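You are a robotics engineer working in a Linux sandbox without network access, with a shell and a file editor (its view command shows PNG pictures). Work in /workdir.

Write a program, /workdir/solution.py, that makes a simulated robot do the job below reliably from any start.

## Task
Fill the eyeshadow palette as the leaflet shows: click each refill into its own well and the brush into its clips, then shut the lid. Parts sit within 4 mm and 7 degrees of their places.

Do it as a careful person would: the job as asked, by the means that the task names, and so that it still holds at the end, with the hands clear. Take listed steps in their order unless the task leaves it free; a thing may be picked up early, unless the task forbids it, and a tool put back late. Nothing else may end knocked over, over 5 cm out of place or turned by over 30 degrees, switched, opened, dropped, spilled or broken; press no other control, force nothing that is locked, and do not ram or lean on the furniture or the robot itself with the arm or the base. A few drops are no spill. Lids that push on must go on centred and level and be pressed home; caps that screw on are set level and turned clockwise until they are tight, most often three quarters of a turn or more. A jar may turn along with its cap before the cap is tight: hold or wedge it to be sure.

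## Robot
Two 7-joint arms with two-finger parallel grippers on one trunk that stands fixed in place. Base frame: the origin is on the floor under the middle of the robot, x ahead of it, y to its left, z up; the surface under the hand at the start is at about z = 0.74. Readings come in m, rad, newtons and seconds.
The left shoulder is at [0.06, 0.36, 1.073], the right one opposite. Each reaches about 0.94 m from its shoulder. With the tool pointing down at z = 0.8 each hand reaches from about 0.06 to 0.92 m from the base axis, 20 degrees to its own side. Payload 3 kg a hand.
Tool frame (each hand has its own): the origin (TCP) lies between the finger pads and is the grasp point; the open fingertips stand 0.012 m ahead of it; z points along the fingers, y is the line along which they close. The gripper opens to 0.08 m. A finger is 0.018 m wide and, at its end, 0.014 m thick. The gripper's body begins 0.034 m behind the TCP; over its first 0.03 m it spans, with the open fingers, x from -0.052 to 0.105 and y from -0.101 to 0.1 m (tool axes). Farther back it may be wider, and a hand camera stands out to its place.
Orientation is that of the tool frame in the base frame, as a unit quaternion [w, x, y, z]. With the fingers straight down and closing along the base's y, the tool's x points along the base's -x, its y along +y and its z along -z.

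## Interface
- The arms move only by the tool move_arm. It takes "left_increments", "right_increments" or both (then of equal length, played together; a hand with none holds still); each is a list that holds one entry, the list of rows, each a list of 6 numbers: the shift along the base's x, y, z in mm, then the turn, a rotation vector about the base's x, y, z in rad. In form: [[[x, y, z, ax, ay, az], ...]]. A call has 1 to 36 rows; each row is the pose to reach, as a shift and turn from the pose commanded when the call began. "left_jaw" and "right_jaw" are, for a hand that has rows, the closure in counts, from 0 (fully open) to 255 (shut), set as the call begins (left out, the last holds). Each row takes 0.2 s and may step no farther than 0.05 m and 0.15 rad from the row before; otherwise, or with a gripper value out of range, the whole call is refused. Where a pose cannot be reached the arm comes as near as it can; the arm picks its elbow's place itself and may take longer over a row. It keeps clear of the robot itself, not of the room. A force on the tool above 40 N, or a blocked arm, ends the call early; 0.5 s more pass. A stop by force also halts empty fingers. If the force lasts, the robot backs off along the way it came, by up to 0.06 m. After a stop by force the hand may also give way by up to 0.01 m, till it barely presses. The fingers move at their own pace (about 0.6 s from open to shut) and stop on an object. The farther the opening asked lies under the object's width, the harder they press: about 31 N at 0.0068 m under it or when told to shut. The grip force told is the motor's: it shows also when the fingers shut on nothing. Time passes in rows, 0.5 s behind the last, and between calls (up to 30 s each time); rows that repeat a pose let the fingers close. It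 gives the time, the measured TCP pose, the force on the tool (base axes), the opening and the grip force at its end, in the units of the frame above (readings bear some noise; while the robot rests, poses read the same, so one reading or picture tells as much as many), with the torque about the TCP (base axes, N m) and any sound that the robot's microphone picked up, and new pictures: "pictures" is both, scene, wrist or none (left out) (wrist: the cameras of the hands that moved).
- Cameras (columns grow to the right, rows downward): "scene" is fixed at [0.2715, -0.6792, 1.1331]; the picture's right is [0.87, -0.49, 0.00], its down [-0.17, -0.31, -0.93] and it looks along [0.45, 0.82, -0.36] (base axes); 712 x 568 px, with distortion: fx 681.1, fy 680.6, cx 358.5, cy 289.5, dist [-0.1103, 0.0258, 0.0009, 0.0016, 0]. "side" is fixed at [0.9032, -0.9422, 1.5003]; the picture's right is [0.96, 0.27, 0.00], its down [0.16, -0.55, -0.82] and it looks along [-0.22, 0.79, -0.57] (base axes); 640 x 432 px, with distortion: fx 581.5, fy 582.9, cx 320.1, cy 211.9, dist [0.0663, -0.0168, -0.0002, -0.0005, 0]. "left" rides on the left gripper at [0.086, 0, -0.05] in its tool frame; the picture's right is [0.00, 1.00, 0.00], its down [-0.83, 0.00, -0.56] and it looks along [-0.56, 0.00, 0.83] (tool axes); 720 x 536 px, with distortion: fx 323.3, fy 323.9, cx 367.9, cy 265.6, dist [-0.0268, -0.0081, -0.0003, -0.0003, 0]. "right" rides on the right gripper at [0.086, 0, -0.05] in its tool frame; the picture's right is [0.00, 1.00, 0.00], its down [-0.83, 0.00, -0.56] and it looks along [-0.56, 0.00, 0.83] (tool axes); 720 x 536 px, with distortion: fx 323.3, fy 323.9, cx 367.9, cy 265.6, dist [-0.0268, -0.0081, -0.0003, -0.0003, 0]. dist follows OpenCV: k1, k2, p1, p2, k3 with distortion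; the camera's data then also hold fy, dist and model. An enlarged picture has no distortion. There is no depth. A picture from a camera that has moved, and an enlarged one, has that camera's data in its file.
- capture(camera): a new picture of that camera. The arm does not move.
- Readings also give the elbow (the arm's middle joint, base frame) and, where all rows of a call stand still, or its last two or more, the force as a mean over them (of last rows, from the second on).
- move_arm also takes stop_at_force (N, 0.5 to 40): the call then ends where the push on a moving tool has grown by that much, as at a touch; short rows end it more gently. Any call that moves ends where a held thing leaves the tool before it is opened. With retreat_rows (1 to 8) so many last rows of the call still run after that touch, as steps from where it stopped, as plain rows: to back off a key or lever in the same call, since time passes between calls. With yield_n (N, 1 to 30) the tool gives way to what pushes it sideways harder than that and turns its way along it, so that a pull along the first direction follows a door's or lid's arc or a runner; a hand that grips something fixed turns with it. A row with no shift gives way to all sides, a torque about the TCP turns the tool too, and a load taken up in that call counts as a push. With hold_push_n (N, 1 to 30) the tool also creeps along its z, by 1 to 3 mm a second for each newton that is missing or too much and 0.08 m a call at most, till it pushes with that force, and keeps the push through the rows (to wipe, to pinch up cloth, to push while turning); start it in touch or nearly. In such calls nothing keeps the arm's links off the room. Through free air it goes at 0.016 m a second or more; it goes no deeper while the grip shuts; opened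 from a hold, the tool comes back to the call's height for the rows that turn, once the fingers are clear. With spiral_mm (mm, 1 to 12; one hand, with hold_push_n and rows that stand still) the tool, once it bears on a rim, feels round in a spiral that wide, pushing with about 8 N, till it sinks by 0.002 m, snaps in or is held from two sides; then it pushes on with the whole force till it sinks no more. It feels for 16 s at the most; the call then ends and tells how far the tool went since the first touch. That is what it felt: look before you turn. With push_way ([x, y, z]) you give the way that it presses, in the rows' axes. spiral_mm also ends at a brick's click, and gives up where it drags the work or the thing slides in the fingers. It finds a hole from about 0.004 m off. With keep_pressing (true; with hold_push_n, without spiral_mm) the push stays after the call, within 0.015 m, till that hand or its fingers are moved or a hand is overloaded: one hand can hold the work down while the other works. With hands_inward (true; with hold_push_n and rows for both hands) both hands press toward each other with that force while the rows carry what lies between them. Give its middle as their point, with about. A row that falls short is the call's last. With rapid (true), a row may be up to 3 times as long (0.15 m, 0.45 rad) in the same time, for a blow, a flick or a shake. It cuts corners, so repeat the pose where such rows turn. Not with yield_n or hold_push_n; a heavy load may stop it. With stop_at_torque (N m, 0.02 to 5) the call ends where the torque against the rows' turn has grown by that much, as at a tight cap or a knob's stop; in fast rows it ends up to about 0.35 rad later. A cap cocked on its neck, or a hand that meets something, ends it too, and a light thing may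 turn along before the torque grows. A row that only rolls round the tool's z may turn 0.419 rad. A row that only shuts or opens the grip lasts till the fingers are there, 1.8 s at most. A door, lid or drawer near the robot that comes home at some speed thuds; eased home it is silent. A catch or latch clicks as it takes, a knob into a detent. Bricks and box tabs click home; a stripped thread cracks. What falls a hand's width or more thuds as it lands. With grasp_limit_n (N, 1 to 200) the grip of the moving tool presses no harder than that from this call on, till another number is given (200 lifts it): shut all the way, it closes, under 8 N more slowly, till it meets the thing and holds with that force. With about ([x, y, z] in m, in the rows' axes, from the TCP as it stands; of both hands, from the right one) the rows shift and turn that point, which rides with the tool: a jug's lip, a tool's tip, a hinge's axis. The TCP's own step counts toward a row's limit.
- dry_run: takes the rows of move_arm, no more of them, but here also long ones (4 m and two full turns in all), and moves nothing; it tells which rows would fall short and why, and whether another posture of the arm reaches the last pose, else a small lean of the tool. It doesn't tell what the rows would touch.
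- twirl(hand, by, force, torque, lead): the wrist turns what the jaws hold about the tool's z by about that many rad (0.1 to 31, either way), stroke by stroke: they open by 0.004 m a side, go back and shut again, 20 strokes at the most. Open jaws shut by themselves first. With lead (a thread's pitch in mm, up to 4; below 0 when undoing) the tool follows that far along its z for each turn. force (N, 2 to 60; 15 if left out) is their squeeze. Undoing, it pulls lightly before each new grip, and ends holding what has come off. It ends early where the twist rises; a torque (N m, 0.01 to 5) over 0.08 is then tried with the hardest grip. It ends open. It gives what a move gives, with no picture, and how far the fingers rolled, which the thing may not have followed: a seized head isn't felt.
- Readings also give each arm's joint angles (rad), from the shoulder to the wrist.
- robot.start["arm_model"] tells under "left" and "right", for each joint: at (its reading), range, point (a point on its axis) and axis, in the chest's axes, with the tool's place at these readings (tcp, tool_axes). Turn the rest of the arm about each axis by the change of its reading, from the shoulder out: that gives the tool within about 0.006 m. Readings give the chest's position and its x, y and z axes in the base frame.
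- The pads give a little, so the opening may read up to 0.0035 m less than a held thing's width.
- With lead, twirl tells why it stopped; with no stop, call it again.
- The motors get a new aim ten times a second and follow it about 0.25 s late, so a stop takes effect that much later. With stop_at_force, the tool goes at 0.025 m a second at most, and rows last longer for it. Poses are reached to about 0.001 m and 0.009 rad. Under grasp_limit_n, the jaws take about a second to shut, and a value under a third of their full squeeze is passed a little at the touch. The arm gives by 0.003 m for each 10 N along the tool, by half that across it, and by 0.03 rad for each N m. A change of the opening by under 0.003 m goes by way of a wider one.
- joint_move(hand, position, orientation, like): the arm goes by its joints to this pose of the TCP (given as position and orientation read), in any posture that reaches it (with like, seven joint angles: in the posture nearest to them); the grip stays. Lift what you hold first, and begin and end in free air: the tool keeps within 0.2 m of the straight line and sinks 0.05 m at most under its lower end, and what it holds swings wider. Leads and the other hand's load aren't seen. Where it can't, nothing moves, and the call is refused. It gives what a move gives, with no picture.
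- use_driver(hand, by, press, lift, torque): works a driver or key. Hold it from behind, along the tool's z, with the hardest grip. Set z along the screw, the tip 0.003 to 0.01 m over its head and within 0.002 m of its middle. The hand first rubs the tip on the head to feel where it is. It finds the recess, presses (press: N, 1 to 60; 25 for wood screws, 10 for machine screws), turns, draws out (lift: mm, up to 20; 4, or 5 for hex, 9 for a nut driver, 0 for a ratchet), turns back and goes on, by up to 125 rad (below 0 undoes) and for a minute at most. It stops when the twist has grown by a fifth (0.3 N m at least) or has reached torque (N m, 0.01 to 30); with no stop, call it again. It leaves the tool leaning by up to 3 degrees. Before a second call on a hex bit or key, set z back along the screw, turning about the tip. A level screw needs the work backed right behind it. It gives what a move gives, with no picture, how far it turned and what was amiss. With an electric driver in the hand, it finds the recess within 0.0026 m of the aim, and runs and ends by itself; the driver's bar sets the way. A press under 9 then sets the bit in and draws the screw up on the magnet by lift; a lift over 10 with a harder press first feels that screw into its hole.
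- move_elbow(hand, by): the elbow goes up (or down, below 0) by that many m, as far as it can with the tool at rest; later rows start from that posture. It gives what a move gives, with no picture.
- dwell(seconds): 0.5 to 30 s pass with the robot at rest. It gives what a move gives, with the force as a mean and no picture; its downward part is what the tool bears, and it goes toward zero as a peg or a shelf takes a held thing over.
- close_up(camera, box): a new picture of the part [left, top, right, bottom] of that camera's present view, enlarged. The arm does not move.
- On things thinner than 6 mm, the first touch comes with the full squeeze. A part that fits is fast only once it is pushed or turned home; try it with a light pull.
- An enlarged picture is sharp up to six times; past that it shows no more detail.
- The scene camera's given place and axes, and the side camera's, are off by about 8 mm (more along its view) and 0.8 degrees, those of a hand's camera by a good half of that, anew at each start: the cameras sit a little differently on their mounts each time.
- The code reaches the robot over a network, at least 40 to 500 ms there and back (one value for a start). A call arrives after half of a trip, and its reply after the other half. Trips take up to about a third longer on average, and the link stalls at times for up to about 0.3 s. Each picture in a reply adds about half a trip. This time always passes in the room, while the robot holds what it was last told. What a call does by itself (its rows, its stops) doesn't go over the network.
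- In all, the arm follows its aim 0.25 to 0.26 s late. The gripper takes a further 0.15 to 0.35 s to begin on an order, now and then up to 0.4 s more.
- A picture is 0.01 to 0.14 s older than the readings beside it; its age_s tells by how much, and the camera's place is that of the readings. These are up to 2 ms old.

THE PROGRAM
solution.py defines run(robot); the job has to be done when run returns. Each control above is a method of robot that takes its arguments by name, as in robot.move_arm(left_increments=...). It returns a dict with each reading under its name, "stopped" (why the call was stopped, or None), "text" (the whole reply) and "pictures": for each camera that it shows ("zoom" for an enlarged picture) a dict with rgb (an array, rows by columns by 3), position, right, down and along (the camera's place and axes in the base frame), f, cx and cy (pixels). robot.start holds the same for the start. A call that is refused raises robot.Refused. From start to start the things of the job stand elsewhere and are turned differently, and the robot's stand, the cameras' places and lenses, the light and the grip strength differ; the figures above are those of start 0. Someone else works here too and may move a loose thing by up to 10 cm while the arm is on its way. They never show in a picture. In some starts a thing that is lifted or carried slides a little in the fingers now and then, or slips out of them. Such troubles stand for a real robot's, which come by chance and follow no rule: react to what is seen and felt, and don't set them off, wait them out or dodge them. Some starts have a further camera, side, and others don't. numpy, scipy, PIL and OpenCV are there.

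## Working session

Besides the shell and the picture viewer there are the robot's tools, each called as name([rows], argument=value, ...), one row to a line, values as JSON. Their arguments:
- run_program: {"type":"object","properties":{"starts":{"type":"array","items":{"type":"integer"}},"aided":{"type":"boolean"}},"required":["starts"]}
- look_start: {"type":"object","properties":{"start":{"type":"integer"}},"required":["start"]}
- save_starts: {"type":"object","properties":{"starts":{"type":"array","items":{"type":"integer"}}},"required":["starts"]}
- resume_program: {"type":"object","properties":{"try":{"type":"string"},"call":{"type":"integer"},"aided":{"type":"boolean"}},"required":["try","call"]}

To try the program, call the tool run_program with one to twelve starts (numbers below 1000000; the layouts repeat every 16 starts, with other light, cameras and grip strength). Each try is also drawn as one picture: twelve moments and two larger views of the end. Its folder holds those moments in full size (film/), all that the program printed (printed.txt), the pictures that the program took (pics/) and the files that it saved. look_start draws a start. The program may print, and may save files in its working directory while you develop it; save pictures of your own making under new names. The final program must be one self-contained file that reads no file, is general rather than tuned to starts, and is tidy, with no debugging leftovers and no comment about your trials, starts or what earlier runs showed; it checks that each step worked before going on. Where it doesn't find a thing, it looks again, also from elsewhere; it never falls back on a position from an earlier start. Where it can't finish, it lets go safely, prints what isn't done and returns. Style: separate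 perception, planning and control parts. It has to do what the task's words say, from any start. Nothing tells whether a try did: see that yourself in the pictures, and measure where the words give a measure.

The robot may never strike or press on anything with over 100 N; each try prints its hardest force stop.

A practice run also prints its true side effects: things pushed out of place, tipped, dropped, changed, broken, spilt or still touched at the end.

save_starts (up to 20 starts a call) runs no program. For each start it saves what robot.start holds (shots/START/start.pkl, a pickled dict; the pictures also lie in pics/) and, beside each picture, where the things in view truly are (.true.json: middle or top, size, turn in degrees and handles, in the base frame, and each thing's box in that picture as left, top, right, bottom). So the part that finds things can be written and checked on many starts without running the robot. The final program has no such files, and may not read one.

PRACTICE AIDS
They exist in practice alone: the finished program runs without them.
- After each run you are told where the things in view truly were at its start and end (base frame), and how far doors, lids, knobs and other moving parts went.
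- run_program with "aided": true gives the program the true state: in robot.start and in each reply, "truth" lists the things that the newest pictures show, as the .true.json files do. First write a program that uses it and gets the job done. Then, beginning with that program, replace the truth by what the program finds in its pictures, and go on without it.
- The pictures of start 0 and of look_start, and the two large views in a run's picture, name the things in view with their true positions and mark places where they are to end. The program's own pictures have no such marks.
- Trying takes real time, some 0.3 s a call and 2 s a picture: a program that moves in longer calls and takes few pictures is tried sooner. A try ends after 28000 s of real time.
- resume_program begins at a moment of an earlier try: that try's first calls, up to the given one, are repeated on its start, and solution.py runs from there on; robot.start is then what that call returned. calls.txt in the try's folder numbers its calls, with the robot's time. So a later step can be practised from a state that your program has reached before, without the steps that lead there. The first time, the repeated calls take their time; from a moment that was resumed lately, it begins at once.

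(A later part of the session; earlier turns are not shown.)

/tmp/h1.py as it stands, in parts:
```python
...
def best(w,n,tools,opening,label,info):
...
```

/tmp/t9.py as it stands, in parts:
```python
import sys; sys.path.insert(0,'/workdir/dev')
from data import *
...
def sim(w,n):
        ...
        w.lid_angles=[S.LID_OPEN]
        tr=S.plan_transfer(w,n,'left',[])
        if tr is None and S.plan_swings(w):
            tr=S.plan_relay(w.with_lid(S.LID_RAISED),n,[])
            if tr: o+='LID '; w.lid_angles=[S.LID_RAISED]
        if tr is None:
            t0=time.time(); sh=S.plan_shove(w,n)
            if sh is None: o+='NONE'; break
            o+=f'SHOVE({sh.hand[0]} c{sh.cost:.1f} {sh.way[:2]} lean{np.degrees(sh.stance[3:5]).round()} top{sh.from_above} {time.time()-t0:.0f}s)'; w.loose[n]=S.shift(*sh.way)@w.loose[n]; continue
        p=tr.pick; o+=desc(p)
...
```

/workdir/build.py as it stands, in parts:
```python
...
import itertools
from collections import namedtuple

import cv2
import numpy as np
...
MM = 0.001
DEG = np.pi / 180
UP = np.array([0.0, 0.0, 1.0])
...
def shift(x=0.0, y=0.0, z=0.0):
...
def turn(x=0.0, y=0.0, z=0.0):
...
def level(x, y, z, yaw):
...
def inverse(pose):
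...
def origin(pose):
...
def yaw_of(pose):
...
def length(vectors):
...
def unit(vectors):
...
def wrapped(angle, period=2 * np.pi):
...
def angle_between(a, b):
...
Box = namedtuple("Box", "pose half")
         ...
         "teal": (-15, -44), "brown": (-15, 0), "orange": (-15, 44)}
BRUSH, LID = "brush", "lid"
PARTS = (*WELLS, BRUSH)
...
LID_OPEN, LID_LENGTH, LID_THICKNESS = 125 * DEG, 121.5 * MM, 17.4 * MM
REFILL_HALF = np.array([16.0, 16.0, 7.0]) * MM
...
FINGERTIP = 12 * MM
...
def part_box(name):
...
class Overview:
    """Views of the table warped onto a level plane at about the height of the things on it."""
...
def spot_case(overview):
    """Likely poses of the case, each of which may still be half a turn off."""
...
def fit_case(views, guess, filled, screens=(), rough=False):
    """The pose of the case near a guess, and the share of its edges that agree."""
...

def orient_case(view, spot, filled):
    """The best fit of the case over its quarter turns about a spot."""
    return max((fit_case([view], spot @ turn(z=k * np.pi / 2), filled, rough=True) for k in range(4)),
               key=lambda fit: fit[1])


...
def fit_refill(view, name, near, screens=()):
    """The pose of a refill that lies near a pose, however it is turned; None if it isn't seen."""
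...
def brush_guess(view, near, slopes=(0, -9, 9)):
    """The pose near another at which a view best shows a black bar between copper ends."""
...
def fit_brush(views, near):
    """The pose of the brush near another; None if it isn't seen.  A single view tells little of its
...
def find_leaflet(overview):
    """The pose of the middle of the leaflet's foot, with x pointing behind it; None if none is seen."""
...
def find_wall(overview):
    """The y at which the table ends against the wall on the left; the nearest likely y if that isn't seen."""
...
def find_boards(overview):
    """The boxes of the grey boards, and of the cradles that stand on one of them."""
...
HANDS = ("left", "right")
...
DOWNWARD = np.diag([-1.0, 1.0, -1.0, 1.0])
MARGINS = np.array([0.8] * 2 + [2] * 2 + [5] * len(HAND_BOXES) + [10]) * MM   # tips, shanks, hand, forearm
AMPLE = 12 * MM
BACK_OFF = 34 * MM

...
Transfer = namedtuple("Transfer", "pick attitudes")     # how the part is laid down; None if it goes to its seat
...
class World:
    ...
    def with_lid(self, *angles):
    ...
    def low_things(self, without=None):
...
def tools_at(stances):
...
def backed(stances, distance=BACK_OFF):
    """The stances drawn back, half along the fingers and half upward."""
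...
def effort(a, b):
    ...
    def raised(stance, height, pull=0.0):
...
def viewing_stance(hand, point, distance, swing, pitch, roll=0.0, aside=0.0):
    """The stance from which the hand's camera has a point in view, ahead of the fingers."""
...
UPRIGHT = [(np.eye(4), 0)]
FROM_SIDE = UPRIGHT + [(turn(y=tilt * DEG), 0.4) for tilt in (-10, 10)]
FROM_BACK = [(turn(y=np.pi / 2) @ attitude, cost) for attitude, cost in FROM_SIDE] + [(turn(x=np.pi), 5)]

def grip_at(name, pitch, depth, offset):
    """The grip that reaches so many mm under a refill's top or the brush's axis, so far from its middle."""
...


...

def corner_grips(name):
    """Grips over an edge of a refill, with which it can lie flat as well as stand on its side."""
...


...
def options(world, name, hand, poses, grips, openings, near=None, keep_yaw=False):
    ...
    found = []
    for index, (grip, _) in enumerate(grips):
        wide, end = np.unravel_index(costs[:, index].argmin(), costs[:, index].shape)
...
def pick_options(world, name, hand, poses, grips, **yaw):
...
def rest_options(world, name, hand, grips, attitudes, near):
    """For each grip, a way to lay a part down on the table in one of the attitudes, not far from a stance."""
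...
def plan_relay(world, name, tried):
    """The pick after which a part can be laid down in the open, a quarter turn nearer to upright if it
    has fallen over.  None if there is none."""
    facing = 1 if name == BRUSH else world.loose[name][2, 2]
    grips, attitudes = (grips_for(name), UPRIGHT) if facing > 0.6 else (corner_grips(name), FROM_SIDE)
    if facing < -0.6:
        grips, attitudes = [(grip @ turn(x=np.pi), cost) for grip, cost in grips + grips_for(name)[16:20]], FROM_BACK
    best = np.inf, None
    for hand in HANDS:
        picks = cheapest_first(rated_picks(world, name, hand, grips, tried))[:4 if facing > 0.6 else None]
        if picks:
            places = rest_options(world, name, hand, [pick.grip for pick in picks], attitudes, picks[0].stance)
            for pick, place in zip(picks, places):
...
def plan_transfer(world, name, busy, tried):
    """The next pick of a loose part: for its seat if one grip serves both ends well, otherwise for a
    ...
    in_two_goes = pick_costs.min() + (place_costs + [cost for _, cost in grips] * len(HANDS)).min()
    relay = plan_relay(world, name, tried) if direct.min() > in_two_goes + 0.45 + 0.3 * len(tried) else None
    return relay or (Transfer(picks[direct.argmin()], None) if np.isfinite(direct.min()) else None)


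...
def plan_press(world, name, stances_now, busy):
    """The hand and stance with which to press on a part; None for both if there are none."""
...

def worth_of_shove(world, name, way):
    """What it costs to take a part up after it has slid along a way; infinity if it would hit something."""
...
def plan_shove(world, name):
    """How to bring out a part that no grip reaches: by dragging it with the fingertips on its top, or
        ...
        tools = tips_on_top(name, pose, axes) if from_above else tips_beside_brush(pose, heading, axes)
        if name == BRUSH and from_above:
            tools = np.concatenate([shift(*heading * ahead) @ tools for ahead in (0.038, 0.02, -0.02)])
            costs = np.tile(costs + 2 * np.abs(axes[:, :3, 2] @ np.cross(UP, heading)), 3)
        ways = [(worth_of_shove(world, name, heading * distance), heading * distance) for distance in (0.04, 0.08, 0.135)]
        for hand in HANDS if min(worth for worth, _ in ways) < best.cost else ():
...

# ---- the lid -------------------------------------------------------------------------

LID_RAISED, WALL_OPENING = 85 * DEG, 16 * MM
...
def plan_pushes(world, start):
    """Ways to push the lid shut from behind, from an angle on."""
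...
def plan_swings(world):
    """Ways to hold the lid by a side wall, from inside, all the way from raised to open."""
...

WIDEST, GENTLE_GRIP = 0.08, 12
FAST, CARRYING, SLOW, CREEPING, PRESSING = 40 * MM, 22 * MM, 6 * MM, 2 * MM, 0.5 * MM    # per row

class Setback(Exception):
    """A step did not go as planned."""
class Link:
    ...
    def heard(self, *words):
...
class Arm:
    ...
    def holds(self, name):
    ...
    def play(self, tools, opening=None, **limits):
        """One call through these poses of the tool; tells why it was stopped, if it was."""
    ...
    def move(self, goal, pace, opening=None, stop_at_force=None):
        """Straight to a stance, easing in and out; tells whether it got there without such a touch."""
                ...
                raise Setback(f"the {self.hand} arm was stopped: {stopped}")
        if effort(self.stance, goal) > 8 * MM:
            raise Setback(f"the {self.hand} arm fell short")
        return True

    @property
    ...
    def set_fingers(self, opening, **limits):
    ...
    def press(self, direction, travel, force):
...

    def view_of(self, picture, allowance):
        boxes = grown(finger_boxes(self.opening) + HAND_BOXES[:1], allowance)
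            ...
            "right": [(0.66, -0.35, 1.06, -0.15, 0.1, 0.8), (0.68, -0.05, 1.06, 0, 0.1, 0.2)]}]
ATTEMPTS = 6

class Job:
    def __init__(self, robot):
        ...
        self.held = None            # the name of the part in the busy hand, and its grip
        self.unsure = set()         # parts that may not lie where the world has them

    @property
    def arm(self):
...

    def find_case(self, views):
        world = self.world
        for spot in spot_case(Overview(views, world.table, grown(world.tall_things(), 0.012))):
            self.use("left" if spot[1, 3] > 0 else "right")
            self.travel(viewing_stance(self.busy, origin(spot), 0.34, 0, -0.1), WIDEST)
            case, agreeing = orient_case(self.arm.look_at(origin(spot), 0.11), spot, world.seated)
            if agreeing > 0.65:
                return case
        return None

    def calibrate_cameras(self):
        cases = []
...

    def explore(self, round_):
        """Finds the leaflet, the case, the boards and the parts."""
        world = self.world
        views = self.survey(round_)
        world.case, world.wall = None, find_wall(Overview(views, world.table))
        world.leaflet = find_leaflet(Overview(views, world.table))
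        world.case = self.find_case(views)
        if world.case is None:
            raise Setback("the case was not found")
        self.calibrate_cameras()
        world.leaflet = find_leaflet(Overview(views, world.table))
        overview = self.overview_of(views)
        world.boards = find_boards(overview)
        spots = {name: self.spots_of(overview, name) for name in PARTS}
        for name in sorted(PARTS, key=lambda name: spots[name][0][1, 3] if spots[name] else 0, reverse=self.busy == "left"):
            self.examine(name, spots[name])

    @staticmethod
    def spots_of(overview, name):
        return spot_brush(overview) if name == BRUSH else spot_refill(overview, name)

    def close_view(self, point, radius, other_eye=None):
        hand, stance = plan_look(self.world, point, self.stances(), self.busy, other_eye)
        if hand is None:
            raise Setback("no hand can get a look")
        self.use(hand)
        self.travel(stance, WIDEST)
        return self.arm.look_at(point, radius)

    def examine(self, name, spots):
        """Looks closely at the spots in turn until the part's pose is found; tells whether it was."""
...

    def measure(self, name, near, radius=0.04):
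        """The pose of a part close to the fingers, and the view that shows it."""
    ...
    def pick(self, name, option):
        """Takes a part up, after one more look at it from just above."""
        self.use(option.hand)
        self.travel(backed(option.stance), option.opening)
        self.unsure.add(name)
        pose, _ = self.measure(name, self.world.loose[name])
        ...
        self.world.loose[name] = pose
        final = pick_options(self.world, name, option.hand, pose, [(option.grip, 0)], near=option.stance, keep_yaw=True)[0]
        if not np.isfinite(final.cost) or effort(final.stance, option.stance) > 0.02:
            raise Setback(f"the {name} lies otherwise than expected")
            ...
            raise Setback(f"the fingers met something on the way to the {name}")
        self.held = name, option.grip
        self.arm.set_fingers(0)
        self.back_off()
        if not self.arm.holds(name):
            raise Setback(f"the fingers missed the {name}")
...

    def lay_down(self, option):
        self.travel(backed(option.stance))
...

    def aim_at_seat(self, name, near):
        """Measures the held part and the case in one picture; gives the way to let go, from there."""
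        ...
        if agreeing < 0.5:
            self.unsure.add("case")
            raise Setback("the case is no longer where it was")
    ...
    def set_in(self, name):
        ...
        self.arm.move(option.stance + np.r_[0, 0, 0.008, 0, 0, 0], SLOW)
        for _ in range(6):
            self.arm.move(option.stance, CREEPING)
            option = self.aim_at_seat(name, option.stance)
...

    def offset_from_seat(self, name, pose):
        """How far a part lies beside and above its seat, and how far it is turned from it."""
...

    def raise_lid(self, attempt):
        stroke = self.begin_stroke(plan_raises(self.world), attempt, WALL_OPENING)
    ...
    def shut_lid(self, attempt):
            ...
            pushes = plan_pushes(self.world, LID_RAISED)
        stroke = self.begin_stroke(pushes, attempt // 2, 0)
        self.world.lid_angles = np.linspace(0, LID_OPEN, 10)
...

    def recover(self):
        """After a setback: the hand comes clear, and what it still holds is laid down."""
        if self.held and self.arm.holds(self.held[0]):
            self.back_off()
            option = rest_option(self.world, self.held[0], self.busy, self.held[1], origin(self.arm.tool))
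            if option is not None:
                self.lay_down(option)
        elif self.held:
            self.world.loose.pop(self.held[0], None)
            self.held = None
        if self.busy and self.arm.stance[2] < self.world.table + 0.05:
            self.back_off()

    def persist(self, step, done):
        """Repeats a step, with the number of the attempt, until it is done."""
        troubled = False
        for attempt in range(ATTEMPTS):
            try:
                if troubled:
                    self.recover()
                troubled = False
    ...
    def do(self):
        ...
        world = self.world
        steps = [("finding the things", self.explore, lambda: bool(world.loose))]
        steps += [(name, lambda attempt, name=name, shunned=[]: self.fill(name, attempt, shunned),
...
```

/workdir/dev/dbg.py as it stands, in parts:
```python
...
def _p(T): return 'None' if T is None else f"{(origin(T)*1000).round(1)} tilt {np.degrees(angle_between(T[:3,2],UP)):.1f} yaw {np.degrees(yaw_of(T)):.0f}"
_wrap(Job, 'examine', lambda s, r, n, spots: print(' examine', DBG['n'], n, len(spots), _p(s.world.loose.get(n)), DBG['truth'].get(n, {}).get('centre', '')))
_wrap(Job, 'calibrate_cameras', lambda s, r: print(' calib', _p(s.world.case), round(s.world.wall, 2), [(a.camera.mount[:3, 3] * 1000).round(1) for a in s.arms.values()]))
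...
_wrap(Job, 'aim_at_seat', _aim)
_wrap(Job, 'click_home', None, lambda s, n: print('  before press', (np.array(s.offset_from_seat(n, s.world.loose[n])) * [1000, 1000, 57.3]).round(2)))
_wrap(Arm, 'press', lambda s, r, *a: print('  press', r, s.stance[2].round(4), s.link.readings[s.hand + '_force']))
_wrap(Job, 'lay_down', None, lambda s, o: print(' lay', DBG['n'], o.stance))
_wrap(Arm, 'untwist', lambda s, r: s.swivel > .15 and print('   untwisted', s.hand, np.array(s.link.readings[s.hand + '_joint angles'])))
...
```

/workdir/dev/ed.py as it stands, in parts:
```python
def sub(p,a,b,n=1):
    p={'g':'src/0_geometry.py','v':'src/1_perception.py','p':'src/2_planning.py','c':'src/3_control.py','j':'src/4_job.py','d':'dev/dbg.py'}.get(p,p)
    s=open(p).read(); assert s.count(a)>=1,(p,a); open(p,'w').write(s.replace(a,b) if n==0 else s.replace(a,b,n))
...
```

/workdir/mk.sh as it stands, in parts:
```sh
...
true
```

```bash
cd /workdir; cat > /tmp/e.py <<'E'
import sys; sys.path.insert(0,'/workdir/dev'); from ed import *
between('p','def grip_at(','def corner_grips','''def grip_at(name, pitch, depth, offset=0, askew=0.0):
    """The grip that reaches so many mm under a refill's top or the brush's axis, so far from its middle."""
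    tip = (0 if name == BRUSH else REFILL_HALF[2]) - (depth - 7.5 * abs(np.sin(pitch))) * MM
    return inverse(level(offset * MM, 0, tip, askew) @ turn(y=pitch) @ DOWNWARD @ shift(z=-FINGERTIP))


def grips_for(name):
    """The grips to try on a part, each with a cost: upright, deep and central ones are best."""
    depths, offsets = ((4, 3, 2), (0, -11, 11, -23, 23)) if name == BRUSH else ((9, 7, 5.5, 4.2), (0,))
    return [(grip_at(name, pitch, depth, offset), 1.2 * abs(pitch) + 1.6 / depth + 0.02 * abs(offset))
            for pitch, depth, offset in itertools.product(np.arange(-32, 41, 8) * DEG, depths, offsets)]


def end_grips():
    """Grips that will do to lift the brush out of a corner."""
    return [(grip_at(BRUSH, pitch * DEG, 3, offset, askew * DEG), 1.3 + 0.02 * abs(pitch) + 0.03 * abs(askew))
            for pitch, offset, askew in itertools.product(range(-24, 25, 8), (-42, 42), (0, -10, 10))]


''')
between('p','''    facing = 1 if name == BRUSH''','''    best = np.inf, None
    for hand in HANDS:
        picks = cheapest''','''    facing = 1 if name == BRUSH else world.loose[name][2, 2]
    if facing > 0.6:
        grips, attitudes = grips_for(name) + (end_grips() if name == BRUSH else []), UPRIGHT
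    elif facing > -0.6:
        grips, attitudes = corner_grips(name), FROM_SIDE
    else:
        plain = [(grip_at(name, 0, depth), 1.6 / depth) for depth in (9, 4.2)]
        grips, attitudes = [(grip @ turn(x=np.pi), cost) for grip, cost in corner_grips(name) + plain], FROM_BACK
''')
sub('p','''    relay = plan_relay(world, name, tried) if direct.min() > in_two_goes + 0.45 + 0.3 * len(tried) else None
    return relay or (Transfer(picks[direct.argmin()], None) if np.isfinite(direct.min()) else None)
''','''    if not np.isfinite(direct.min()):
        return plan_relay(world, name, tried)
    worth_two_goes = direct.min() > in_two_goes + 0.45 + 0.3 * len(tried)
    return worth_two_goes and plan_relay(world, name, tried) or Transfer(picks[direct.argmin()], None)
''')
sub('p','''        if name == BRUSH and from_above:
            tools = np.concatenate([shift(*heading * ahead) @ tools for ahead in (0.038, 0.02, -0.02)])
            costs = np.tile(costs + 2 * np.abs(axes[:, :3, 2] @ np.cross(UP, heading)), 3)
''','')

# ---- control
sub('c','''        if effort(self.stance, goal) > 8 * MM:
            raise Setback(f"the {self.hand} arm fell short")
        return True
''','''        if effort(self.stance, goal) > 5 * MM:
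            self.play(tools_at(np.linspace(self.stance, goal, 5)[1:]))
        if effort(self.stance, goal) > 8 * MM:
            raise Setback(f"the {self.hand} arm fell short")
        return True
''')
sub('c','''    def view_of(''','''    def drag(self, change):
        """Changes the stance by so much while the fingertips bear lightly on what is under them."""
        shares = np.linspace(0, 1, min(int(length(change[:3]) / (4 * MM)), 28) + 5)
        stances = self.stance + np.outer(np.r_[0, 0, shares], change)
        self.play(tools_at(stances), hold_push_n=3, push_way=[0, 0, -1])

    def view_of(''')

# ---- job
sub('j','''        self.unsure = set()         # parts that may not lie where the world has them
''','''        self.calibrated = False
        self.unsure = set()         # things that may not be where the world has them
        self.picks = {name: [] for name in PARTS}       # the picks that were tried
        self.presses = 0            # the presses in vain since the last pick
''')
between('j','    def find_case(self, views):','    def calibrate_cameras','''    def find_case(self, views):
        world = self.world
        for spot in spot_case(self.overview_of(views)):
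            self.use("left" if spot[1, 3] > 0 else "right")
            self.travel(viewing_stance(self.busy, origin(spot), 0.34, 0, -0.1), WIDEST)
            case, agreeing = orient_case(self.arm.look_at(origin(spot), 0.11), spot, world.seated, world.case)
            if agreeing > 0.6:
                return case
        raise Setback("the case was not found")

''')
sub('v','''def orient_case(view, spot, filled):
    """The best fit of the case over its quarter turns about a spot."""
    return max((fit_case([view], spot @ turn(z=k * np.pi / 2), filled, rough=True) for k in range(4)),
               key=lambda fit: fit[1])
''','''def orient_case(view, spot, filled, before):
    """The best fit of the case over its quarter turns about a spot.  A full case looks alike from
    both ends, so it is taken to face as it did before."""
    fits = [fit_case([view], spot @ turn(z=k * np.pi / 2), filled, rough=True) for k in range(4)]
    return max(fits, key=lambda fit: fit[1] + (0.06 * len(filled) * fit[0][:3, 0] @ before[:3, 0] if filled else 0))
''')
between('j','    def explore(self, round_):','    @staticmethod','''    def explore(self, round_):
        """Finds the leaflet, the case, the boards and the parts, or those of them that have moved."""
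        world = self.world
        self.unsure.add(CASE)
        views = self.survey(round_)
        if not self.calibrated:
            self.find_surroundings(views)
        world.case = self.find_case(views)
        if not self.calibrated:
            self.calibrate_cameras()
            self.find_surroundings(views)
            self.calibrated = True
        overview = self.overview_of(views)
        world.boards = find_boards(overview)
        self.unsure.discard(CASE)
        spots = {name: self.spots_of(overview, name) for name in PARTS if name not in world.seated}
        for name in sorted(spots, key=lambda name: sum(spot[1, 3] for spot in spots[name][:1]), reverse=self.busy == "left"):
            known = [world.loose[name]] if name in world.loose else []
            if name in self.unsure or not any(length(origin(a) - origin(b)) < 0.015 for a in known for b in spots[name]):
                self.examine(name, spots[name] + known, thorough=round_ > 0)

    def find_surroundings(self, views):
        overview = Overview(views, self.world.table)
        self.world.wall, self.world.leaflet = find_wall(overview), find_leaflet(overview)
        if self.world.leaflet is None:
            raise Setback("the leaflet was not found")

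''')
between('j','    def examine(self, name, spots):','    def measure(','''    def pose_near(self, name, spot, thorough):
        """The pose of a part that lies near a spot, from close views; None if it isn't seen."""
        view = self.close_view(origin(spot), 0.075 if name == BRUSH else 0.045)
        if name == BRUSH:
            guess = brush_guess(view, spot)
            return fit_brush([view, self.close_view(origin(guess), 0.065, origin(view.pose))], guess)
        pose = fit_refill(view, name, spot, self.world.low_things(name))
        if pose is None and thorough:
            view = self.close_view(origin(spot), 0.045, origin(view.pose))
            return fit_refill(view, name, spot, self.world.low_things(name))
        return pose

    def examine(self, name, spots, thorough=True):
        """Looks at the spots in turn until the part is found; tells whether it was."""
        self.world.loose.pop(name, None)
        for spot in spots:
            pose = self.pose_near(name, spot, thorough)
            if pose is not None and 2 * MM < pose[2, 3] - self.world.table < 45 * MM:
                self.world.loose[name] = pose
                self.unsure.discard(name)
                return True
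        return False

    def locate(self, name, round_):
        """Makes sure where a part lies: where it was last, or else anywhere on the table."""
        if name in self.unsure and name in self.world.loose:
            self.examine(name, [self.world.loose[name]])
        if name not in self.world.loose or CASE in self.unsure:
            self.explore(round_)
        if name not in self.world.loose:
            raise Setback(f"the {name} was not found")

    def check_case(self, round_):
        view = self.close_view(origin(self.world.case), 0.1)
        case, agreeing = fit_case([view], self.world.case, self.world.seated, rough=True)
        if agreeing > 0.5:
            self.world.case = case
        else:
            self.explore(round_)

''')
sub('g','BRUSH, LID = "brush", "lid"','BRUSH, CASE, LID = "brush", "case", "lid"')
sub('j','self.unsure.add("case")','self.unsure.add(CASE)')
sub('j','''        final = pick_options(self.world, name, option.hand, pose, [(option.grip, 0)], near=option.stance, keep_yaw=True)[0]
''','''        shallower = [(shift(z=lift * MM) @ pose, lift) for lift in (0, 0.5, 1, 1.5)]
        final = pick_options(self.world, name, self.busy, shallower, [(option.grip, 0)], near=option.stance, keep_yaw=True)[0]
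''')
sub('j','''        self.use(option.hand)
        self.travel(backed(option.stance), option.opening)
''','''        self.picks[name].append(option)
        self.presses = 0
        self.use(option.hand)
        self.travel(backed(option.stance), option.opening)
''')
sub('j','''        self.held = name, option.grip
        self.arm.set_fingers(0)
''','''        self.held = name, option.grip
        self.link.sounds.clear()
        self.arm.set_fingers(0)
''')
between('j','    def lay_down(self, option):','    def aim_at_seat','''    def lay_down(self, attitudes):
        name, grip = self.held
        option = rest_options(self.world, name, self.busy, [grip], attitudes, self.arm.stance)[0]
        if not np.isfinite(option.cost):
            raise Setback(f"there is no place for the {name}")
        self.travel(backed(option.stance))
        self.descend(option.stance)
        self.let_go(option.opening)

    def shove(self, name):
        """Slides a part that no grip reaches out into the open."""
        shove = plan_shove(self.world, name)
        if shove is None:
            raise Setback(f"no hand can get at the {name}")
        self.use(shove.hand)
        self.travel(backed(shove.stance), 0)
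        self.unsure.add(name)
        self.descend(shove.stance)
        if shove.from_above:
            self.arm.press(-UP, 0.008, 2)
            self.arm.drag(np.r_[shove.way, 0, 0, 0])
        else:
            self.arm.move(shove.stance + np.r_[shove.way, 0, 0, 0], CREEPING * 2, stop_at_force=7)
        self.world.loose[name] = shift(*(self.arm.stance - shove.stance)[:2]) @ self.world.loose[name]
        self.back_off()

''')
between('j','''        for _ in range(6):
            self.arm.move(option.stance, CREEPING)''','''    def offset_from_seat''','''        for look in range(6):
            self.arm.move(option.stance, CREEPING)
            option = self.aim_at_seat(name, option.stance)
            miss = inverse(tools_at(option.stance)[0] @ option.grip) @ self.arm.tool @ option.grip
            beside = length(miss[:2, 3] * [0.3 if name == BRUSH else 1, 1])
            if beside < 0.7 * MM and abs(yaw_of(miss)) < DEG and miss[2, 3] < (1 + 0.5 * look) * MM:
                break
        self.let_go(option.opening)
        pose, _ = self.measure(name, self.world.seat(name))
        if pose is None:
            raise Setback(f"the {name} is not seen in its seat")
        self.world.loose[name] = pose
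        self.unsure.discard(name)

''')
between('j','    def offset_from_seat','    # ---- the lid','''    def lies_at_seat(self, name):
        beside, above, turned = offset_from_seat(self.world, name)
        return beside < (3 if name == BRUSH else 8) * MM and above < 8 * MM and turned < 15 * DEG

    def click_home(self, name):
        """Presses a part that lies at its seat until it snaps; one that is caught on the rim is slid in first."""
        hand, stance = plan_press(self.world, name, self.stances(), self.busy)
        if hand is None:
            raise Setback(f"no hand can press the {name}")
        self.use(hand)
        self.travel(backed(stance, 0.015), 0)
        self.unsure.add(name)
        self.presses += 1
        self.arm.move(stance, SLOW)
        if name != BRUSH and offset_from_seat(self.world, name)[1] > 3 * MM:
            self.arm.press(-UP, 0.008, 2)
            self.arm.drag(slide_to_seat(self.world, name))
        for force in (4, 8):
            self.arm.press(-UP, 0.014, force)
            if self.link.heard("snap", "click"):
                break
        self.back_off()
        if not self.link.heard("snap", "click"):
            raise Setback(f"the {name} did not snap in")
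        self.link.sounds.clear()
        del self.world.loose[name]
        self.world.seated.append(name)
        self.presses = 0

    def fetch(self, name, attempt):
        """Takes a part to its seat, or else nearer to that: out of a corner, or to where a better grip is had."""
        world, tried = self.world, self.picks[name]
        transfer = plan_transfer(world.with_lid(LID_OPEN), name, self.busy, tried)
        if transfer is not None:
            self.open_lid(attempt)
        elif attempt % 3 < 2 and plan_swings(world):
            transfer = plan_relay(world.with_lid(LID_RAISED), name, tried)
            if transfer is not None:
                self.raise_lid(attempt)
        if transfer is None or transfer.pick.cost > 2 and attempt % 4 == 3:
            self.shove(name)
            return
        self.pick(name, transfer.pick)
        if transfer.attitudes is None:
            self.set_in(name)
        else:
            self.lay_down(transfer.attitudes)

    def fill(self, name, attempt):
        """One try at getting a part from where it lies into its seat."""
        self.locate(name, attempt)
        if not self.lies_at_seat(name) or self.presses >= 3:
            self.fetch(name, attempt)
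        if name not in self.unsure and self.lies_at_seat(name):
            self.click_home(name)

''')
sub('p','''def worth_of_shove(''','''def offset_from_seat(world, name):
    """How far a loose part lies beside and above its seat, and how far it is turned from it."""
    miss = inverse(world.seat(name)) @ world.loose[name]
    turned = (np.arccos(min(1, abs(miss[0, 0]))) if name == BRUSH
              else max(abs(wrapped(yaw_of(miss), np.pi / 2)), angle_between(miss[:3, 2], UP)))
    return length(miss[:2, 3]), miss[2, 3], turned


def slide_to_seat(world, name):
    """The change of stance that slides a refill off the rim of its well, and a little farther."""
    seat, pose = world.seat(name), world.loose[name]
    way = (origin(seat) - origin(pose)) * [1, 1, 0]
    return np.r_[way + unit(way) * MM, 0, 0, wrapped(yaw_of(seat) - yaw_of(pose), np.pi / 2)]


def worth_of_shove(''')
between('j','    def raise_lid(self, attempt):','        stroke = self.begin_stroke(pushes','''    def swing_lid(self, attempt, angle):
        """Open fingers go along with the lid until it is wide open; to raise it they come back pinching it."""
        if list(self.world.lid_angles) == [angle]:
            return
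        stroke = self.begin_stroke(plan_swings(self.world), attempt, WALL_OPENING)
        self.world.lid_angles = np.linspace(LID_RAISED, LID_OPEN, 4)
        try:
            self.sweep(stroke.stances[1:])
            if angle == LID_RAISED:
                self.arm.set_fingers(0, grasp_limit_n=GENTLE_GRIP)
                if self.arm.opening < 0.8 * MM:
                    raise Setback("the fingers missed the lid")
            self.sweep(stroke.stances[-2::-1])
        finally:
            self.arm.set_fingers(WALL_OPENING, grasp_limit_n=FULL_GRIP)
            self.arm.move(stroke.entry, SLOW)
        self.world.lid_angles = [angle]

    def shut_lid(self, attempt):
        """Pushes the lid down from behind until it clicks; a lid too near the leaflet is raised first."""
        if attempt % 3 == 0:
            self.check_case(attempt // 3)
        pushes = plan_pushes(self.world, LID_OPEN)
        if not pushes or pushes[0].cost > 0.4 and attempt % 2 == 0:
            self.swing_lid(attempt // 2, LID_RAISED)
            pushes = plan_pushes(self.world, LID_RAISED)
''')
sub('j','self.open_lid(attempt)','self.swing_lid(attempt, LID_OPEN)')
sub('j','self.raise_lid(attempt)','self.swing_lid(attempt, LID_RAISED)')
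sub('c','WIDEST, GENTLE_GRIP = 0.08, 12\n','GENTLE_GRIP, FULL_GRIP = 12, 200                                                          # N\n')
sub('p','AMPLE = 12 * MM\n','AMPLE, WIDEST = 12 * MM, 80 * MM\n')
between('j','    def recover(self):','    def persist','''    def recover(self):
        """After a setback the hand comes clear; what it still holds is laid down, or set down where it is."""
        if self.held and not self.arm.holds(self.held[0]):
            self.world.loose[self.held[0]] = self.arm.tool @ self.held[1]
            self.world.loose[self.held[0]][2, 3] = self.world.table + 0.01
            self.held = None
        if self.busy and self.arm.stance[2] < self.world.table + 0.045:
            self.back_off()
        if self.held:
            try:
                self.lay_down(FROM_SIDE + FROM_BACK)
            except Setback:
                self.set_down()

    def set_down(self):
        if self.held:
            self.arm.move(np.r_[self.arm.stance[:2], self.world.table, self.arm.stance[3:]], SLOW, stop_at_force=3)
            self.let_go(0)

''')
between('j','        steps = [("finding the things"','        for index','''        steps = [("finding the things", self.explore, lambda: self.calibrated)]
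        steps += [(f"putting in the {name}", partial(self.fill, name), partial(world.seated.__contains__, name))
                  for name in PARTS]
        steps += [("shutting the lid", self.shut_lid, lambda: max(world.lid_angles) == 0)]
''')
sub('g','from collections import namedtuple\n','from collections import namedtuple\nfrom functools import partial\n')
sub('j','ATTEMPTS = 6','ATTEMPTS = 12')
sub('d',"(np.array(s.offset_from_seat(n, s.world.loose[n]))","(np.array(offset_from_seat(s.world, n))")
sub('d',"lambda s, r, n, spots: print(' examine'","lambda s, r, n, spots, **k: print(' examine'")
sub('d',"""lambda s, o: print(' lay', DBG['n'], o.stance))""","""lambda s, o: print(' lay', DBG['n'], len(o)))
_wrap(Job, 'shove', lambda s, r, n: print('  shoved to', DBG['n'], _p(s.world.loose[n])), lambda s, n: print(' shove', DBG['n'], n, _p(s.world.loose[n]), plan_shove(s.world, n)))
_wrap(Arm, 'drag', lambda s, r, c: print('  dragged', c * 1000, s.stance * 1000, s.link.readings[s.hand + '_force'], s.link.readings['text'][:120].replace('\\n', ' ')))
_wrap(Job, 'check_case', lambda s, r, n: print(' case', DBG['n'], _p(s.world.case), DBG['truth'].get('palette case', {}).get('centre')))""")
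E
python3 /tmp/e.py; sh mk.sh d; python3 -m pyflakes build.py 2>/dev/null; python3 /tmp/t9.py 19 20 30
```

```text
19  pur:l(p-16 c0.7) pin:r(p-8 c0.9) cre:l(p-0 c0.4) tea:l(p-0 c0.2) bro:SHOVE(l c4.7 [-0.04  -0.005] lean[-20. -30.] topTrue 1s)SHOVE(l c1.4 [-0.078  0.018] lean[-20. -20.] topTrue 1s)l(p-0 c0.4) ora:l(p24 c1.3) bru:LID l(p-0 c1.8)!nopath>z1.0 l(p-0 c0.7) 6
20  pur:l(p-0 c0.2) pin:l(p-0 c0.4)h0.90 cre:l(p-0 c0.6) tea:r(p-0 c0.2)h0.90 bro:l(p-0 c0.4) ora:l(p-0 c0.4) bru:r(p40 c2.4)h0.96 3
30  pur:l(p-0 c0.2) pin:r(p16 c1.3) cre:l(p-0 c0.4) tea:r(p-0 c0.2)h0.85 bro:l(p-0 c0.4) ora:l(p-0 c0.4) bru:SHOVE(l c1.2 [-0.08  0.  ] lean[  0. -12.] topFalse 1s)l(p-0 c0.7) 4
```

```bash
cd /workdir; cat > /tmp/e.py <<'E'
import sys; sys.path.insert(0,'/workdir/dev'); from ed import *
between('j','    def fetch(self, name, attempt):','    def fill(','''    def fetch(self, name, attempt):
        """Takes a part to its seat, or else nearer to that: out of a corner, or to where a better grip is had."""
        means, plan = choose_means(self.world, name, self.busy, self.picks[name], self.means[name])
        if plan is None:
            raise Setback(f"no hand can get at the {name}")
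        self.means[name].append(means)
        if means == "shove":
            self.shove(name, plan)
            return
        self.swing_lid(attempt, LID_RAISED if means == "raise the lid" else LID_OPEN)
        self.pick(name, plan.pick)
        if plan.attitudes is None:
            self.set_in(name)
        else:
            self.lay_down(plan.attitudes)

''')
between('j','    def shove(self, name):','        self.use(shove.hand)','''    def shove(self, name, shove):
''')
sub('j','''        self.picks = {name: [] for name in PARTS}       # the picks that were tried
''','''        self.picks = {name: [] for name in PARTS}       # the picks that were tried
        self.means = {name: [] for name in PARTS}       # and the means of getting at each part
''')
s=open('src/2_planning.py').read()
s+='''

# ---- the choice of means -------------------------------------------------------------

def choose_means(world, name, busy, tried, used):
    """Whether to take a part as it lies, raise the lid to get at it, or shove it out first; and the
    plan for that, which is None if nothing will do.  Means that were used before cost more."""
    transfer = plan_transfer(world.with_lid(LID_OPEN), name, busy, tried)
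    choices = [(transfer.pick.cost if transfer else np.inf, "take", transfer)]
    if choices[0][0] > 1.2:
        relay = plan_relay(world.with_lid(LID_RAISED), name, tried) if plan_swings(world) else None
        shove = plan_shove(world, name)
        choices += [(relay.pick.cost + 1 if relay else np.inf, "raise the lid", relay),
                    (shove.cost + 0.4 if shove else np.inf, "shove", shove)]
    return min(choices, key=lambda choice: choice[0] + 0.3 * used.count(choice[1]))[1:]
'''
open('src/2_planning.py','w').write(s)
sub('d',"""lambda s, r, n: print('  shoved to', DBG['n'], _p(s.world.loose[n])), lambda s, n: print(' shove', DBG['n'], n, _p(s.world.loose[n]), plan_shove(s.world, n)))""","""lambda s, r, n, p: print('  shoved to', DBG['n'], _p(s.world.loose[n])), lambda s, n, p: print(' shove', DBG['n'], n, _p(s.world.loose[n]), *p))""")
sub('/tmp/t9.py','''        tr=S.plan_transfer(w,n,'left',[])
        if tr is None and S.plan_swings(w):
            tr=S.plan_relay(w.with_lid(S.LID_RAISED),n,[])
            if tr: o+='LID '; w.lid_angles=[S.LID_RAISED]
        if tr is None:
            t0=time.time(); sh=S.plan_shove(w,n)
            if sh is None: o+='NONE'; break
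''','''        t0=time.time(); means,tr=S.choose_means(w,n,'left',[],[])
        if tr is None: o+='NONE'; break
        if means=='raise the lid': o+='LID '; w.lid_angles=[S.LID_RAISED]
        if means=='shove':
            sh=tr
''')
E
python3 /tmp/e.py; sh mk.sh d; cat > /tmp/h4.py <<'E'
exec(open('/tmp/h1.py').read().split("for s,n in")[0])
w=world_for(19); n='brush'; pose=w.loose[n]; w.wall=.62
for m in PARTS[:6]: w.loose.pop(m); w.seated.append(m)
w=w.with_lid(LID_RAISED); ob=w.obstacles(n)
tr=plan_relay(w,n,[]); p=tr.pick; e=rest_options(w,n,p.hand,[p.grip],tr.attitudes,p.stance)[0]; print(p.stance,e.stance)
held=Box(p.grip,part_box(n).half)
for dz in (0,.034,.06,.1,.14,.18,.22):
    print(dz,[np.array(slack(p.hand,p.stance+np.r_[dx,dy,dz,0,0,0],.0104,ob,held))[:,0]*1000 for dx,dy in((0,0),(-.02,-.02),(0,-.04),(-.06,-.06))])
E
python3 /tmp/h4.py; python3 /tmp/t9.py 18 20 23 24 29 31
```

```text
[ 0.772  0.073  0.754  0.    -0.     0.14 ] [ 0.492  0.12   0.755  0.    -0.     0.175]
0 [array([-1.7  , 19.099]), array([-7.861, 29.567]), array([-10.7  ,   3.449]), array([-19.054,  47.732])]
0.034 [array([ 1.56 , 23.779]), array([14.   , 34.319]), array([14.   ,  8.025]), array([-8.635, 52.617])]
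0.06 [array([ 1.56 , 26.234]), array([14.   , 36.813]), array([14.   , 10.425]), array([-6.369, 55.181])]
0.1 [array([ 1.56 , 28.085]), array([14.   , 38.693]), array([14.   , 12.233]), array([ 6.946, 57.114])]
0.14 [array([ 2.176, 27.585]), array([14.   , 38.186]), array([14.   , 11.745]), array([14.   , 56.591])]
0.18 [array([14.  , 24.74]), array([14.   , 35.295]), array([14.   ,  8.964]), array([14.  , 53.62])]
0.22 [array([14.   , 19.578]), array([14.   , 30.054]), array([14.   ,  3.918]), array([14.   , 48.232])]
18  pur:l(p-0 c0.5) pin:l(p-0 c0.4) cre:LID l(p-0 c0.2)h0.90>z1.0 l(p-0 c0.4) tea:r(p-0 c0.2) bro:l(p-0 c0.6) ora:l(p-0 c0.4) bru:l(p-0 c0.7) 6
20  pur:l(p-0 c0.2) pin:l(p-0 c0.4)h0.90 cre:l(p-0 c0.6) tea:r(p-0 c0.2)h0.90 bro:l(p-0 c0.4) ora:l(p-0 c0.4) bru:SHOVE(r c1.4 [ 0.014 -0.079] lean[ 0. -0.] topTrue 1s)r(p-0 c0.7)h0.90 4
23  pur:l(p16 c1.1) pin:r(p-0 c0.4)P8 cre:LID l(p-0 c0.2)>z1.0 r(p-0 c0.4) tea:r(p-0 c0.2) bro:l(p-0 c0.4)h0.85 ora:l(p-0 c0.4)h0.90 bru:l(p-0 c0.8) 6
24  pur:l(p-0 c0.2) pin:r(p8 c0.7) cre:l(p-0 c0.4) tea:l(p40 c1.3) bro:l(p40 c1.6)h0.90 ora:l(p-0 c0.4) bru:l(p-0 c0.9) 9
29  pur:l(p-0 c0.2) pin:r(p-0 c0.2)h0.90>z1.0 l(p-0 c0.4) cre:l(p-24 c1.5)P11 tea:r(p8 c0.5)h0.90 bro:SHOVE(l c2.1 [-0.079  0.011] lean[-10. -40.] topTrue 1s)l(p-0 c1.0) ora:l(p-0 c0.5) bru:r(p-16 c1.7)h0.90 5
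31  pur:l(p16 c0.8)h0.90 pin:r(p-8 c0.6)P8 cre:l(p-0 c0.2)h0.85>z1.0 r(p-0 c0.4) tea:l(p-0 c0.3) bro:l(p-0 c0.4)h0.90 ora:SHOVE(l c1.2 [0.006 0.04 ] lean[-10.  10.] topTrue 1s)l(p-0 c0.4)h0.90 bru:r(p-0 c0.7) 4
```

```bash
cd /workdir; cat > /tmp/e.py <<'E'
import sys; sys.path.insert(0,'/workdir/dev'); from ed import *
between('p','''    for way, distance, turned in itertools.product(np.arange(8)''','def plan_path','''    for angle in np.arange(8) * np.pi / 4:
        way = np.array([np.cos(angle), np.sin(angle), 0, 0, 0, 0])
        aside = start + 0.025 * way
        for height in (low, max(low, 0.9)):
            yield [start, aside, raised(aside, height), raised(goal, height), goal]
        for distance, turned in itertools.product((0.08, 0.16, 0.25), (0, 1)):
            via = np.r_[goal[:2], low + 0.004, start[3:] + turned * (goal - start)[3:]] + distance * way
            if via[0] > 0.38:
                yield [start, raised(start, low), via, goal]
                yield [start, raised(start, low), via, np.r_[via[:3], goal[3:]], goal]


''')
E
python3 /tmp/e.py; sh mk.sh d;  python3 /tmp/t9.py 19
```

```text
19  pur:l(p-16 c0.7) pin:r(p-8 c0.9) cre:l(p-0 c0.4) tea:l(p-0 c0.2) bro:SHOVE(l c4.7 [-0.04  -0.005] lean[-20. -30.] topTrue 1s)SHOVE(l c1.4 [-0.078  0.018] lean[-20. -20.] topTrue 1s)l(p-0 c0.4) ora:l(p24 c1.3) bru:LID l(p-0 c1.8)h0.90>z1.0 l(p-0 c0.7) 7
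```

run_program(starts=[18,19,20,29,30,31], aided=true)

```text
start 18: the program ran to its end; ended at 732 s after 326 calls; force stops 0; side effects: none; picture: runs/017_start18/film.png
truly, at the start (base frame, m): palette case middle [0.565, 0.132, 0.751], turned -42.0 degrees; cream eyeshadow refill middle [0.734, 0.131, 0.747], turned -56.0 degrees; pink eyeshadow refill middle [0.718, 0.047, 0.747], turned -42.0 degrees; purple eyeshadow refill middle [0.592, 0.361, 0.752], turned 91.0 degrees; orange eyeshadow refill middle [0.668, 0.433, 0.756], turned 2.0 degrees; brown eyeshadow refill middle [0.581, 0.435, 0.752], turned 103.0 degrees; teal eyeshadow refill middle [0.751, -0.205, 0.756], turned -26.0 degrees; eyeshadow brush middle [0.553, -0.12, 0.745], turned -125.0 degrees; palette lid middle [0.637, 0.212, 0.797], turned to 125.0 degrees (shut 0.0, open 125.0); refill board middle [0.679, 0.391, 0.744], turned -79.0 degrees; brush board middle [0.707, -0.111, 0.75], turned -95.0 degrees
truly, at the end (base frame, m): palette case middle [0.565, 0.133, 0.751], turned -42.0 degrees; cream eyeshadow refill middle [0.555, 0.187, 0.756], turned -42.0 degrees; pink eyeshadow refill middle [0.588, 0.157, 0.756], turned -43.0 degrees; purple eyeshadow refill middle [0.62, 0.128, 0.756], turned -132.0 degrees; orange eyeshadow refill middle [0.523, 0.151, 0.756], turned -42.0 degrees; brown eyeshadow refill middle [0.555, 0.121, 0.756], turned 138.0 degrees; teal eyeshadow refill middle [0.588, 0.092, 0.756], turned -43.0 degrees; eyeshadow brush middle [0.535, 0.099, 0.761], turned -42.0 degrees; refill board middle [0.679, 0.391, 0.744], turned -79.0 degrees
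truly, parts that move: palette lid turns from 0 (shut) to 125 (open) degrees: 125 at the start, -0 to 125 on the way, -0 at the end
the palette is filled and shut

start 19: the program ran to its end; ended at 1356 s after 538 calls; force stops 0; side effects: none; picture: runs/017_start19/film.png
truly, at the start (base frame, m): palette case middle [0.603, 0.156, 0.751], turned -91.0 degrees; cream eyeshadow refill middle [0.568, 0.272, 0.747], turned 159.0 degrees; pink eyeshadow refill middle [0.826, -0.161, 0.747], turned -101.0 degrees; purple eyeshadow refill middle [0.657, 0.537, 0.747], turned -17.0 degrees; orange eyeshadow refill middle [0.657, 0.28, 0.747], turned -116.0 degrees; brown eyeshadow refill middle [0.913, 0.4, 0.747], turned -93.0 degrees; teal eyeshadow refill middle [0.664, -0.057, 0.756], turned -88.0 degrees; eyeshadow brush middle [0.73, 0.074, 0.745], turned 178.0 degrees; palette lid middle [0.711, 0.154, 0.797], turned to 125.0 degrees (shut 0.0, open 125.0); refill board middle [0.673, 0.405, 0.744], turned -90.0 degrees; brush board middle [0.661, -0.044, 0.75], turned -99.0 degrees
truly, at the end (base frame, m): palette case middle [0.604, 0.156, 0.751], turned -91.0 degrees; cream eyeshadow refill middle [0.638, 0.2, 0.756], turned 179.0 degrees; pink eyeshadow refill middle [0.637, 0.156, 0.756], turned 179.0 degrees; purple eyeshadow refill middle [0.636, 0.112, 0.756], turned -91.0 degrees; orange eyeshadow refill middle [0.59, 0.201, 0.756], turned -91.0 degrees; brown eyeshadow refill middle [0.589, 0.157, 0.756], turned -91.0 degrees; teal eyeshadow refill middle [0.588, 0.113, 0.756], turned -91.0 degrees; eyeshadow brush middle [0.559, 0.157, 0.761], turned -91.0 degrees; refill board middle [0.655, 0.406, 0.744],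 turned -90.0 degrees
truly, parts that move: palette lid turns from 0 (shut) to 125 (open) degrees: 125 at the start, 85.4 to 125 on the way, 125 at the end
not done: putting in the brush, shutting the lid

start 20: the program ran to its end; ended at 764 s after 319 calls; force stops 0; side effects: none; picture: runs/017_start20/film.png
truly, at the start (base frame, m): palette case middle [0.679, 0.031, 0.751], turned 162.0 degrees; cream eyeshadow refill middle [0.773, 0.362, 0.752], turned 11.0 degrees; pink eyeshadow refill middle [0.551, -0.173, 0.747], turned -173.0 degrees; purple eyeshadow refill middle [0.511, 0.18, 0.747], turned -18.0 degrees; orange eyeshadow refill middle [0.516, 0.309, 0.747], turned -153.0 degrees; brown eyeshadow refill middle [0.648, 0.193, 0.756], turned -120.0 degrees; teal eyeshadow refill middle [0.73, -0.295, 0.756], turned 121.0 degrees; eyeshadow brush middle [0.772, -0.186, 0.745], turned 100.0 degrees; palette lid middle [0.645, -0.071, 0.797], turned to 125.0 degrees (shut 0.0, open 125.0); brush board middle [0.674, -0.212, 0.75], turned -94.0 degrees; refill board middle [0.689, 0.251, 0.744], turned -94.0 degrees
truly, at the end (base frame, m): palette case middle [0.679, 0.031, 0.751], turned 162.0 degrees; cream eyeshadow refill middle [0.71, -0.014, 0.756], turned -18.0 degrees; pink eyeshadow refill middle [0.669, 0.0, 0.756], turned 162.0 degrees; purple eyeshadow refill middle [0.627, 0.014, 0.756], turned -18.0 degrees; orange eyeshadow refill middle [0.725, 0.032, 0.756], turned 162.0 degrees; brown eyeshadow refill middle [0.683, 0.046, 0.756], turned -108.0 degrees; teal eyeshadow refill middle [0.642, 0.059, 0.756], turned 162.0 degrees; eyeshadow brush middle [0.693, 0.074, 0.761], turned -18.0 degrees
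truly, parts that move: palette lid turns from 0 (shut) to 125 (open) degrees: 125 at the start, -0 to 125 on the way, -0 at the end
the palette is filled and shut

start 29: the program ran to its end; ended at 910 s after 349 calls; force stops 0; side effects: none; picture: runs/017_start29/film.png
truly, at the start (base frame, m): palette case middle [0.682, -0.038, 0.751], turned 174.0 degrees; cream eyeshadow refill middle [0.869, 0.097, 0.747], turned -82.0 degrees; pink eyeshadow refill middle [0.773, -0.248, 0.756], turned -170.0 degrees; purple eyeshadow refill middle [0.688, 0.163, 0.756], turned -68.0 degrees; orange eyeshadow refill middle [0.827, 0.324, 0.747], turned 127.0 degrees; brown eyeshadow refill middle [0.858, 0.035, 0.747], turned 52.0 degrees; teal eyeshadow refill middle [0.848, -0.38, 0.756], turned 45.0 degrees; eyeshadow brush middle [0.877, -0.206, 0.748], turned -125.0 degrees; palette lid middle [0.67, -0.145, 0.797], turned to 125.0 degrees (shut 0.0, open 125.0); refill board middle [0.721, 0.178, 0.744], turned -90.0 degrees; brush board middle [0.777, -0.305, 0.75], turned -80.0 degrees
truly, at the end (base frame, m): palette case middle [0.682, -0.038, 0.751], turned 174.0 degrees; cream eyeshadow refill middle [0.722, -0.076, 0.756], turned 173.0 degrees; pink eyeshadow refill middle [0.678, -0.071, 0.756], turned 174.0 degrees; purple eyeshadow refill middle [0.635, -0.066, 0.756], turned -96.0 degrees; orange eyeshadow refill middle [0.727, -0.028, 0.756], turned 84.0 degrees; brown eyeshadow refill middle [0.684, -0.023, 0.756], turned 84.0 degrees; teal eyeshadow refill middle [0.64, -0.018, 0.756], turned -6.0 degrees; eyeshadow brush middle [0.687, 0.007, 0.761], turned 174.0 degrees
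truly, parts that move: palette lid turns from 0 (shut) to 125 (open) degrees: 125 at the start, -0 to 125 on the way, -0 at the end
the palette is filled and shut

start 30: the program ran to its end; ended at 548 s after 248 calls; force stops 0; side effects: none; picture: runs/017_start30/film.png
truly, at the start (base frame, m): palette case middle [0.569, 0.096, 0.751], turned 154.0 degrees; cream eyeshadow refill middle [0.569, 0.408, 0.747], turned 117.0 degrees; pink eyeshadow refill middle [0.845, -0.227, 0.747], turned 80.0 degrees; purple eyeshadow refill middle [0.723, 0.074, 0.747], turned -35.0 degrees; orange eyeshadow refill middle [0.751, 0.156, 0.747], turned 81.0 degrees; brown eyeshadow refill middle [0.786, 0.249, 0.747], turned 8.0 degrees; teal eyeshadow refill middle [0.748, -0.22, 0.747], turned 151.0 degrees; eyeshadow brush middle [0.791, 0.072, 0.745], turned -90.0 degrees; refill board middle [0.673, 0.305, 0.744], turned -90.0 degrees; brush board middle [0.611, -0.175, 0.75], turned -83.0 degrees; palette lid middle [0.521, 0.0, 0.797], turned to 125.0 degrees (shut 0.0, open 125.0); palette leaflet middle [0.918, 0.07, 0.873], turned -90.0 degrees
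truly, at the end (base frame, m): palette case middle [0.569, 0.096, 0.751], turned 154.0 degrees; cream eyeshadow refill middle [0.593, 0.047, 0.756], turned 153.0 degrees; pink eyeshadow refill middle [0.554, 0.066, 0.756], turned -116.0 degrees; purple eyeshadow refill middle [0.515, 0.086, 0.756], turned -26.0 degrees; orange eyeshadow refill middle [0.615, 0.09, 0.756], turned 64.0 degrees; brown eyeshadow refill middle [0.575, 0.109, 0.756], turned -27.0 degrees; teal eyeshadow refill middle [0.536, 0.129, 0.756], turned 154.0 degrees; eyeshadow brush middle [0.589, 0.136, 0.761], turned -26.0 degrees
truly, parts that move: palette lid turns from 0 (shut) to 125 (open) degrees: 125 at the start, -0 to 125 on the way, -0 at the end
the palette is filled and shut

start 31: the program ran to its end; ended at 1269 s after 522 calls; force stops 0; side effects: none; picture: runs/017_start31/film.png
truly, at the start (base frame, m): palette case middle [0.706, 0.085, 0.751], turned 18.0 degrees; cream eyeshadow refill middle [0.72, 0.389, 0.756], turned -9.0 degrees; pink eyeshadow refill middle [0.763, -0.17, 0.756], turned -51.0 degrees; purple eyeshadow refill middle [0.627, 0.403, 0.756], turned 123.0 degrees; orange eyeshadow refill middle [0.781, 0.242, 0.747], turned 91.0 degrees; brown eyeshadow refill middle [0.456, 0.356, 0.747], turned 2.0 degrees; teal eyeshadow refill middle [0.564, -0.122, 0.747], turned 159.0 degrees; eyeshadow brush middle [0.668, -0.242, 0.754], turned 148.0 degrees; palette lid middle [0.673, 0.187, 0.797], turned to 125.0 degrees (shut 0.0, open 125.0); refill board middle [0.672, 0.304, 0.744], turned -90.0 degrees; brush board middle [0.713, -0.179, 0.75], turned -86.0 degrees
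truly, at the end (base frame, m): palette case middle [0.706, 0.085, 0.751], turned 18.0 degrees; cream eyeshadow refill middle [0.654, 0.103, 0.756], turned 18.0 degrees; pink eyeshadow refill middle [0.696, 0.116, 0.756], turned -72.0 degrees; purple eyeshadow refill middle [0.738, 0.13, 0.756], turned 108.0 degrees; orange eyeshadow refill middle [0.668, 0.057, 0.756], turned 107.0 degrees; brown eyeshadow refill middle [0.71, 0.071, 0.756], turned 17.0 degrees; teal eyeshadow refill middle [0.752, 0.084, 0.756], turned -163.0 degrees; eyeshadow brush middle [0.716, 0.041, 0.761], turned -162.0 degrees
truly, parts that move: palette lid turns from 0 (shut) to 125 (open) degrees: 125 at the start, 124.9 to 125 on the way, 125 at the end
not done: putting in the brush, shutting the lid
```

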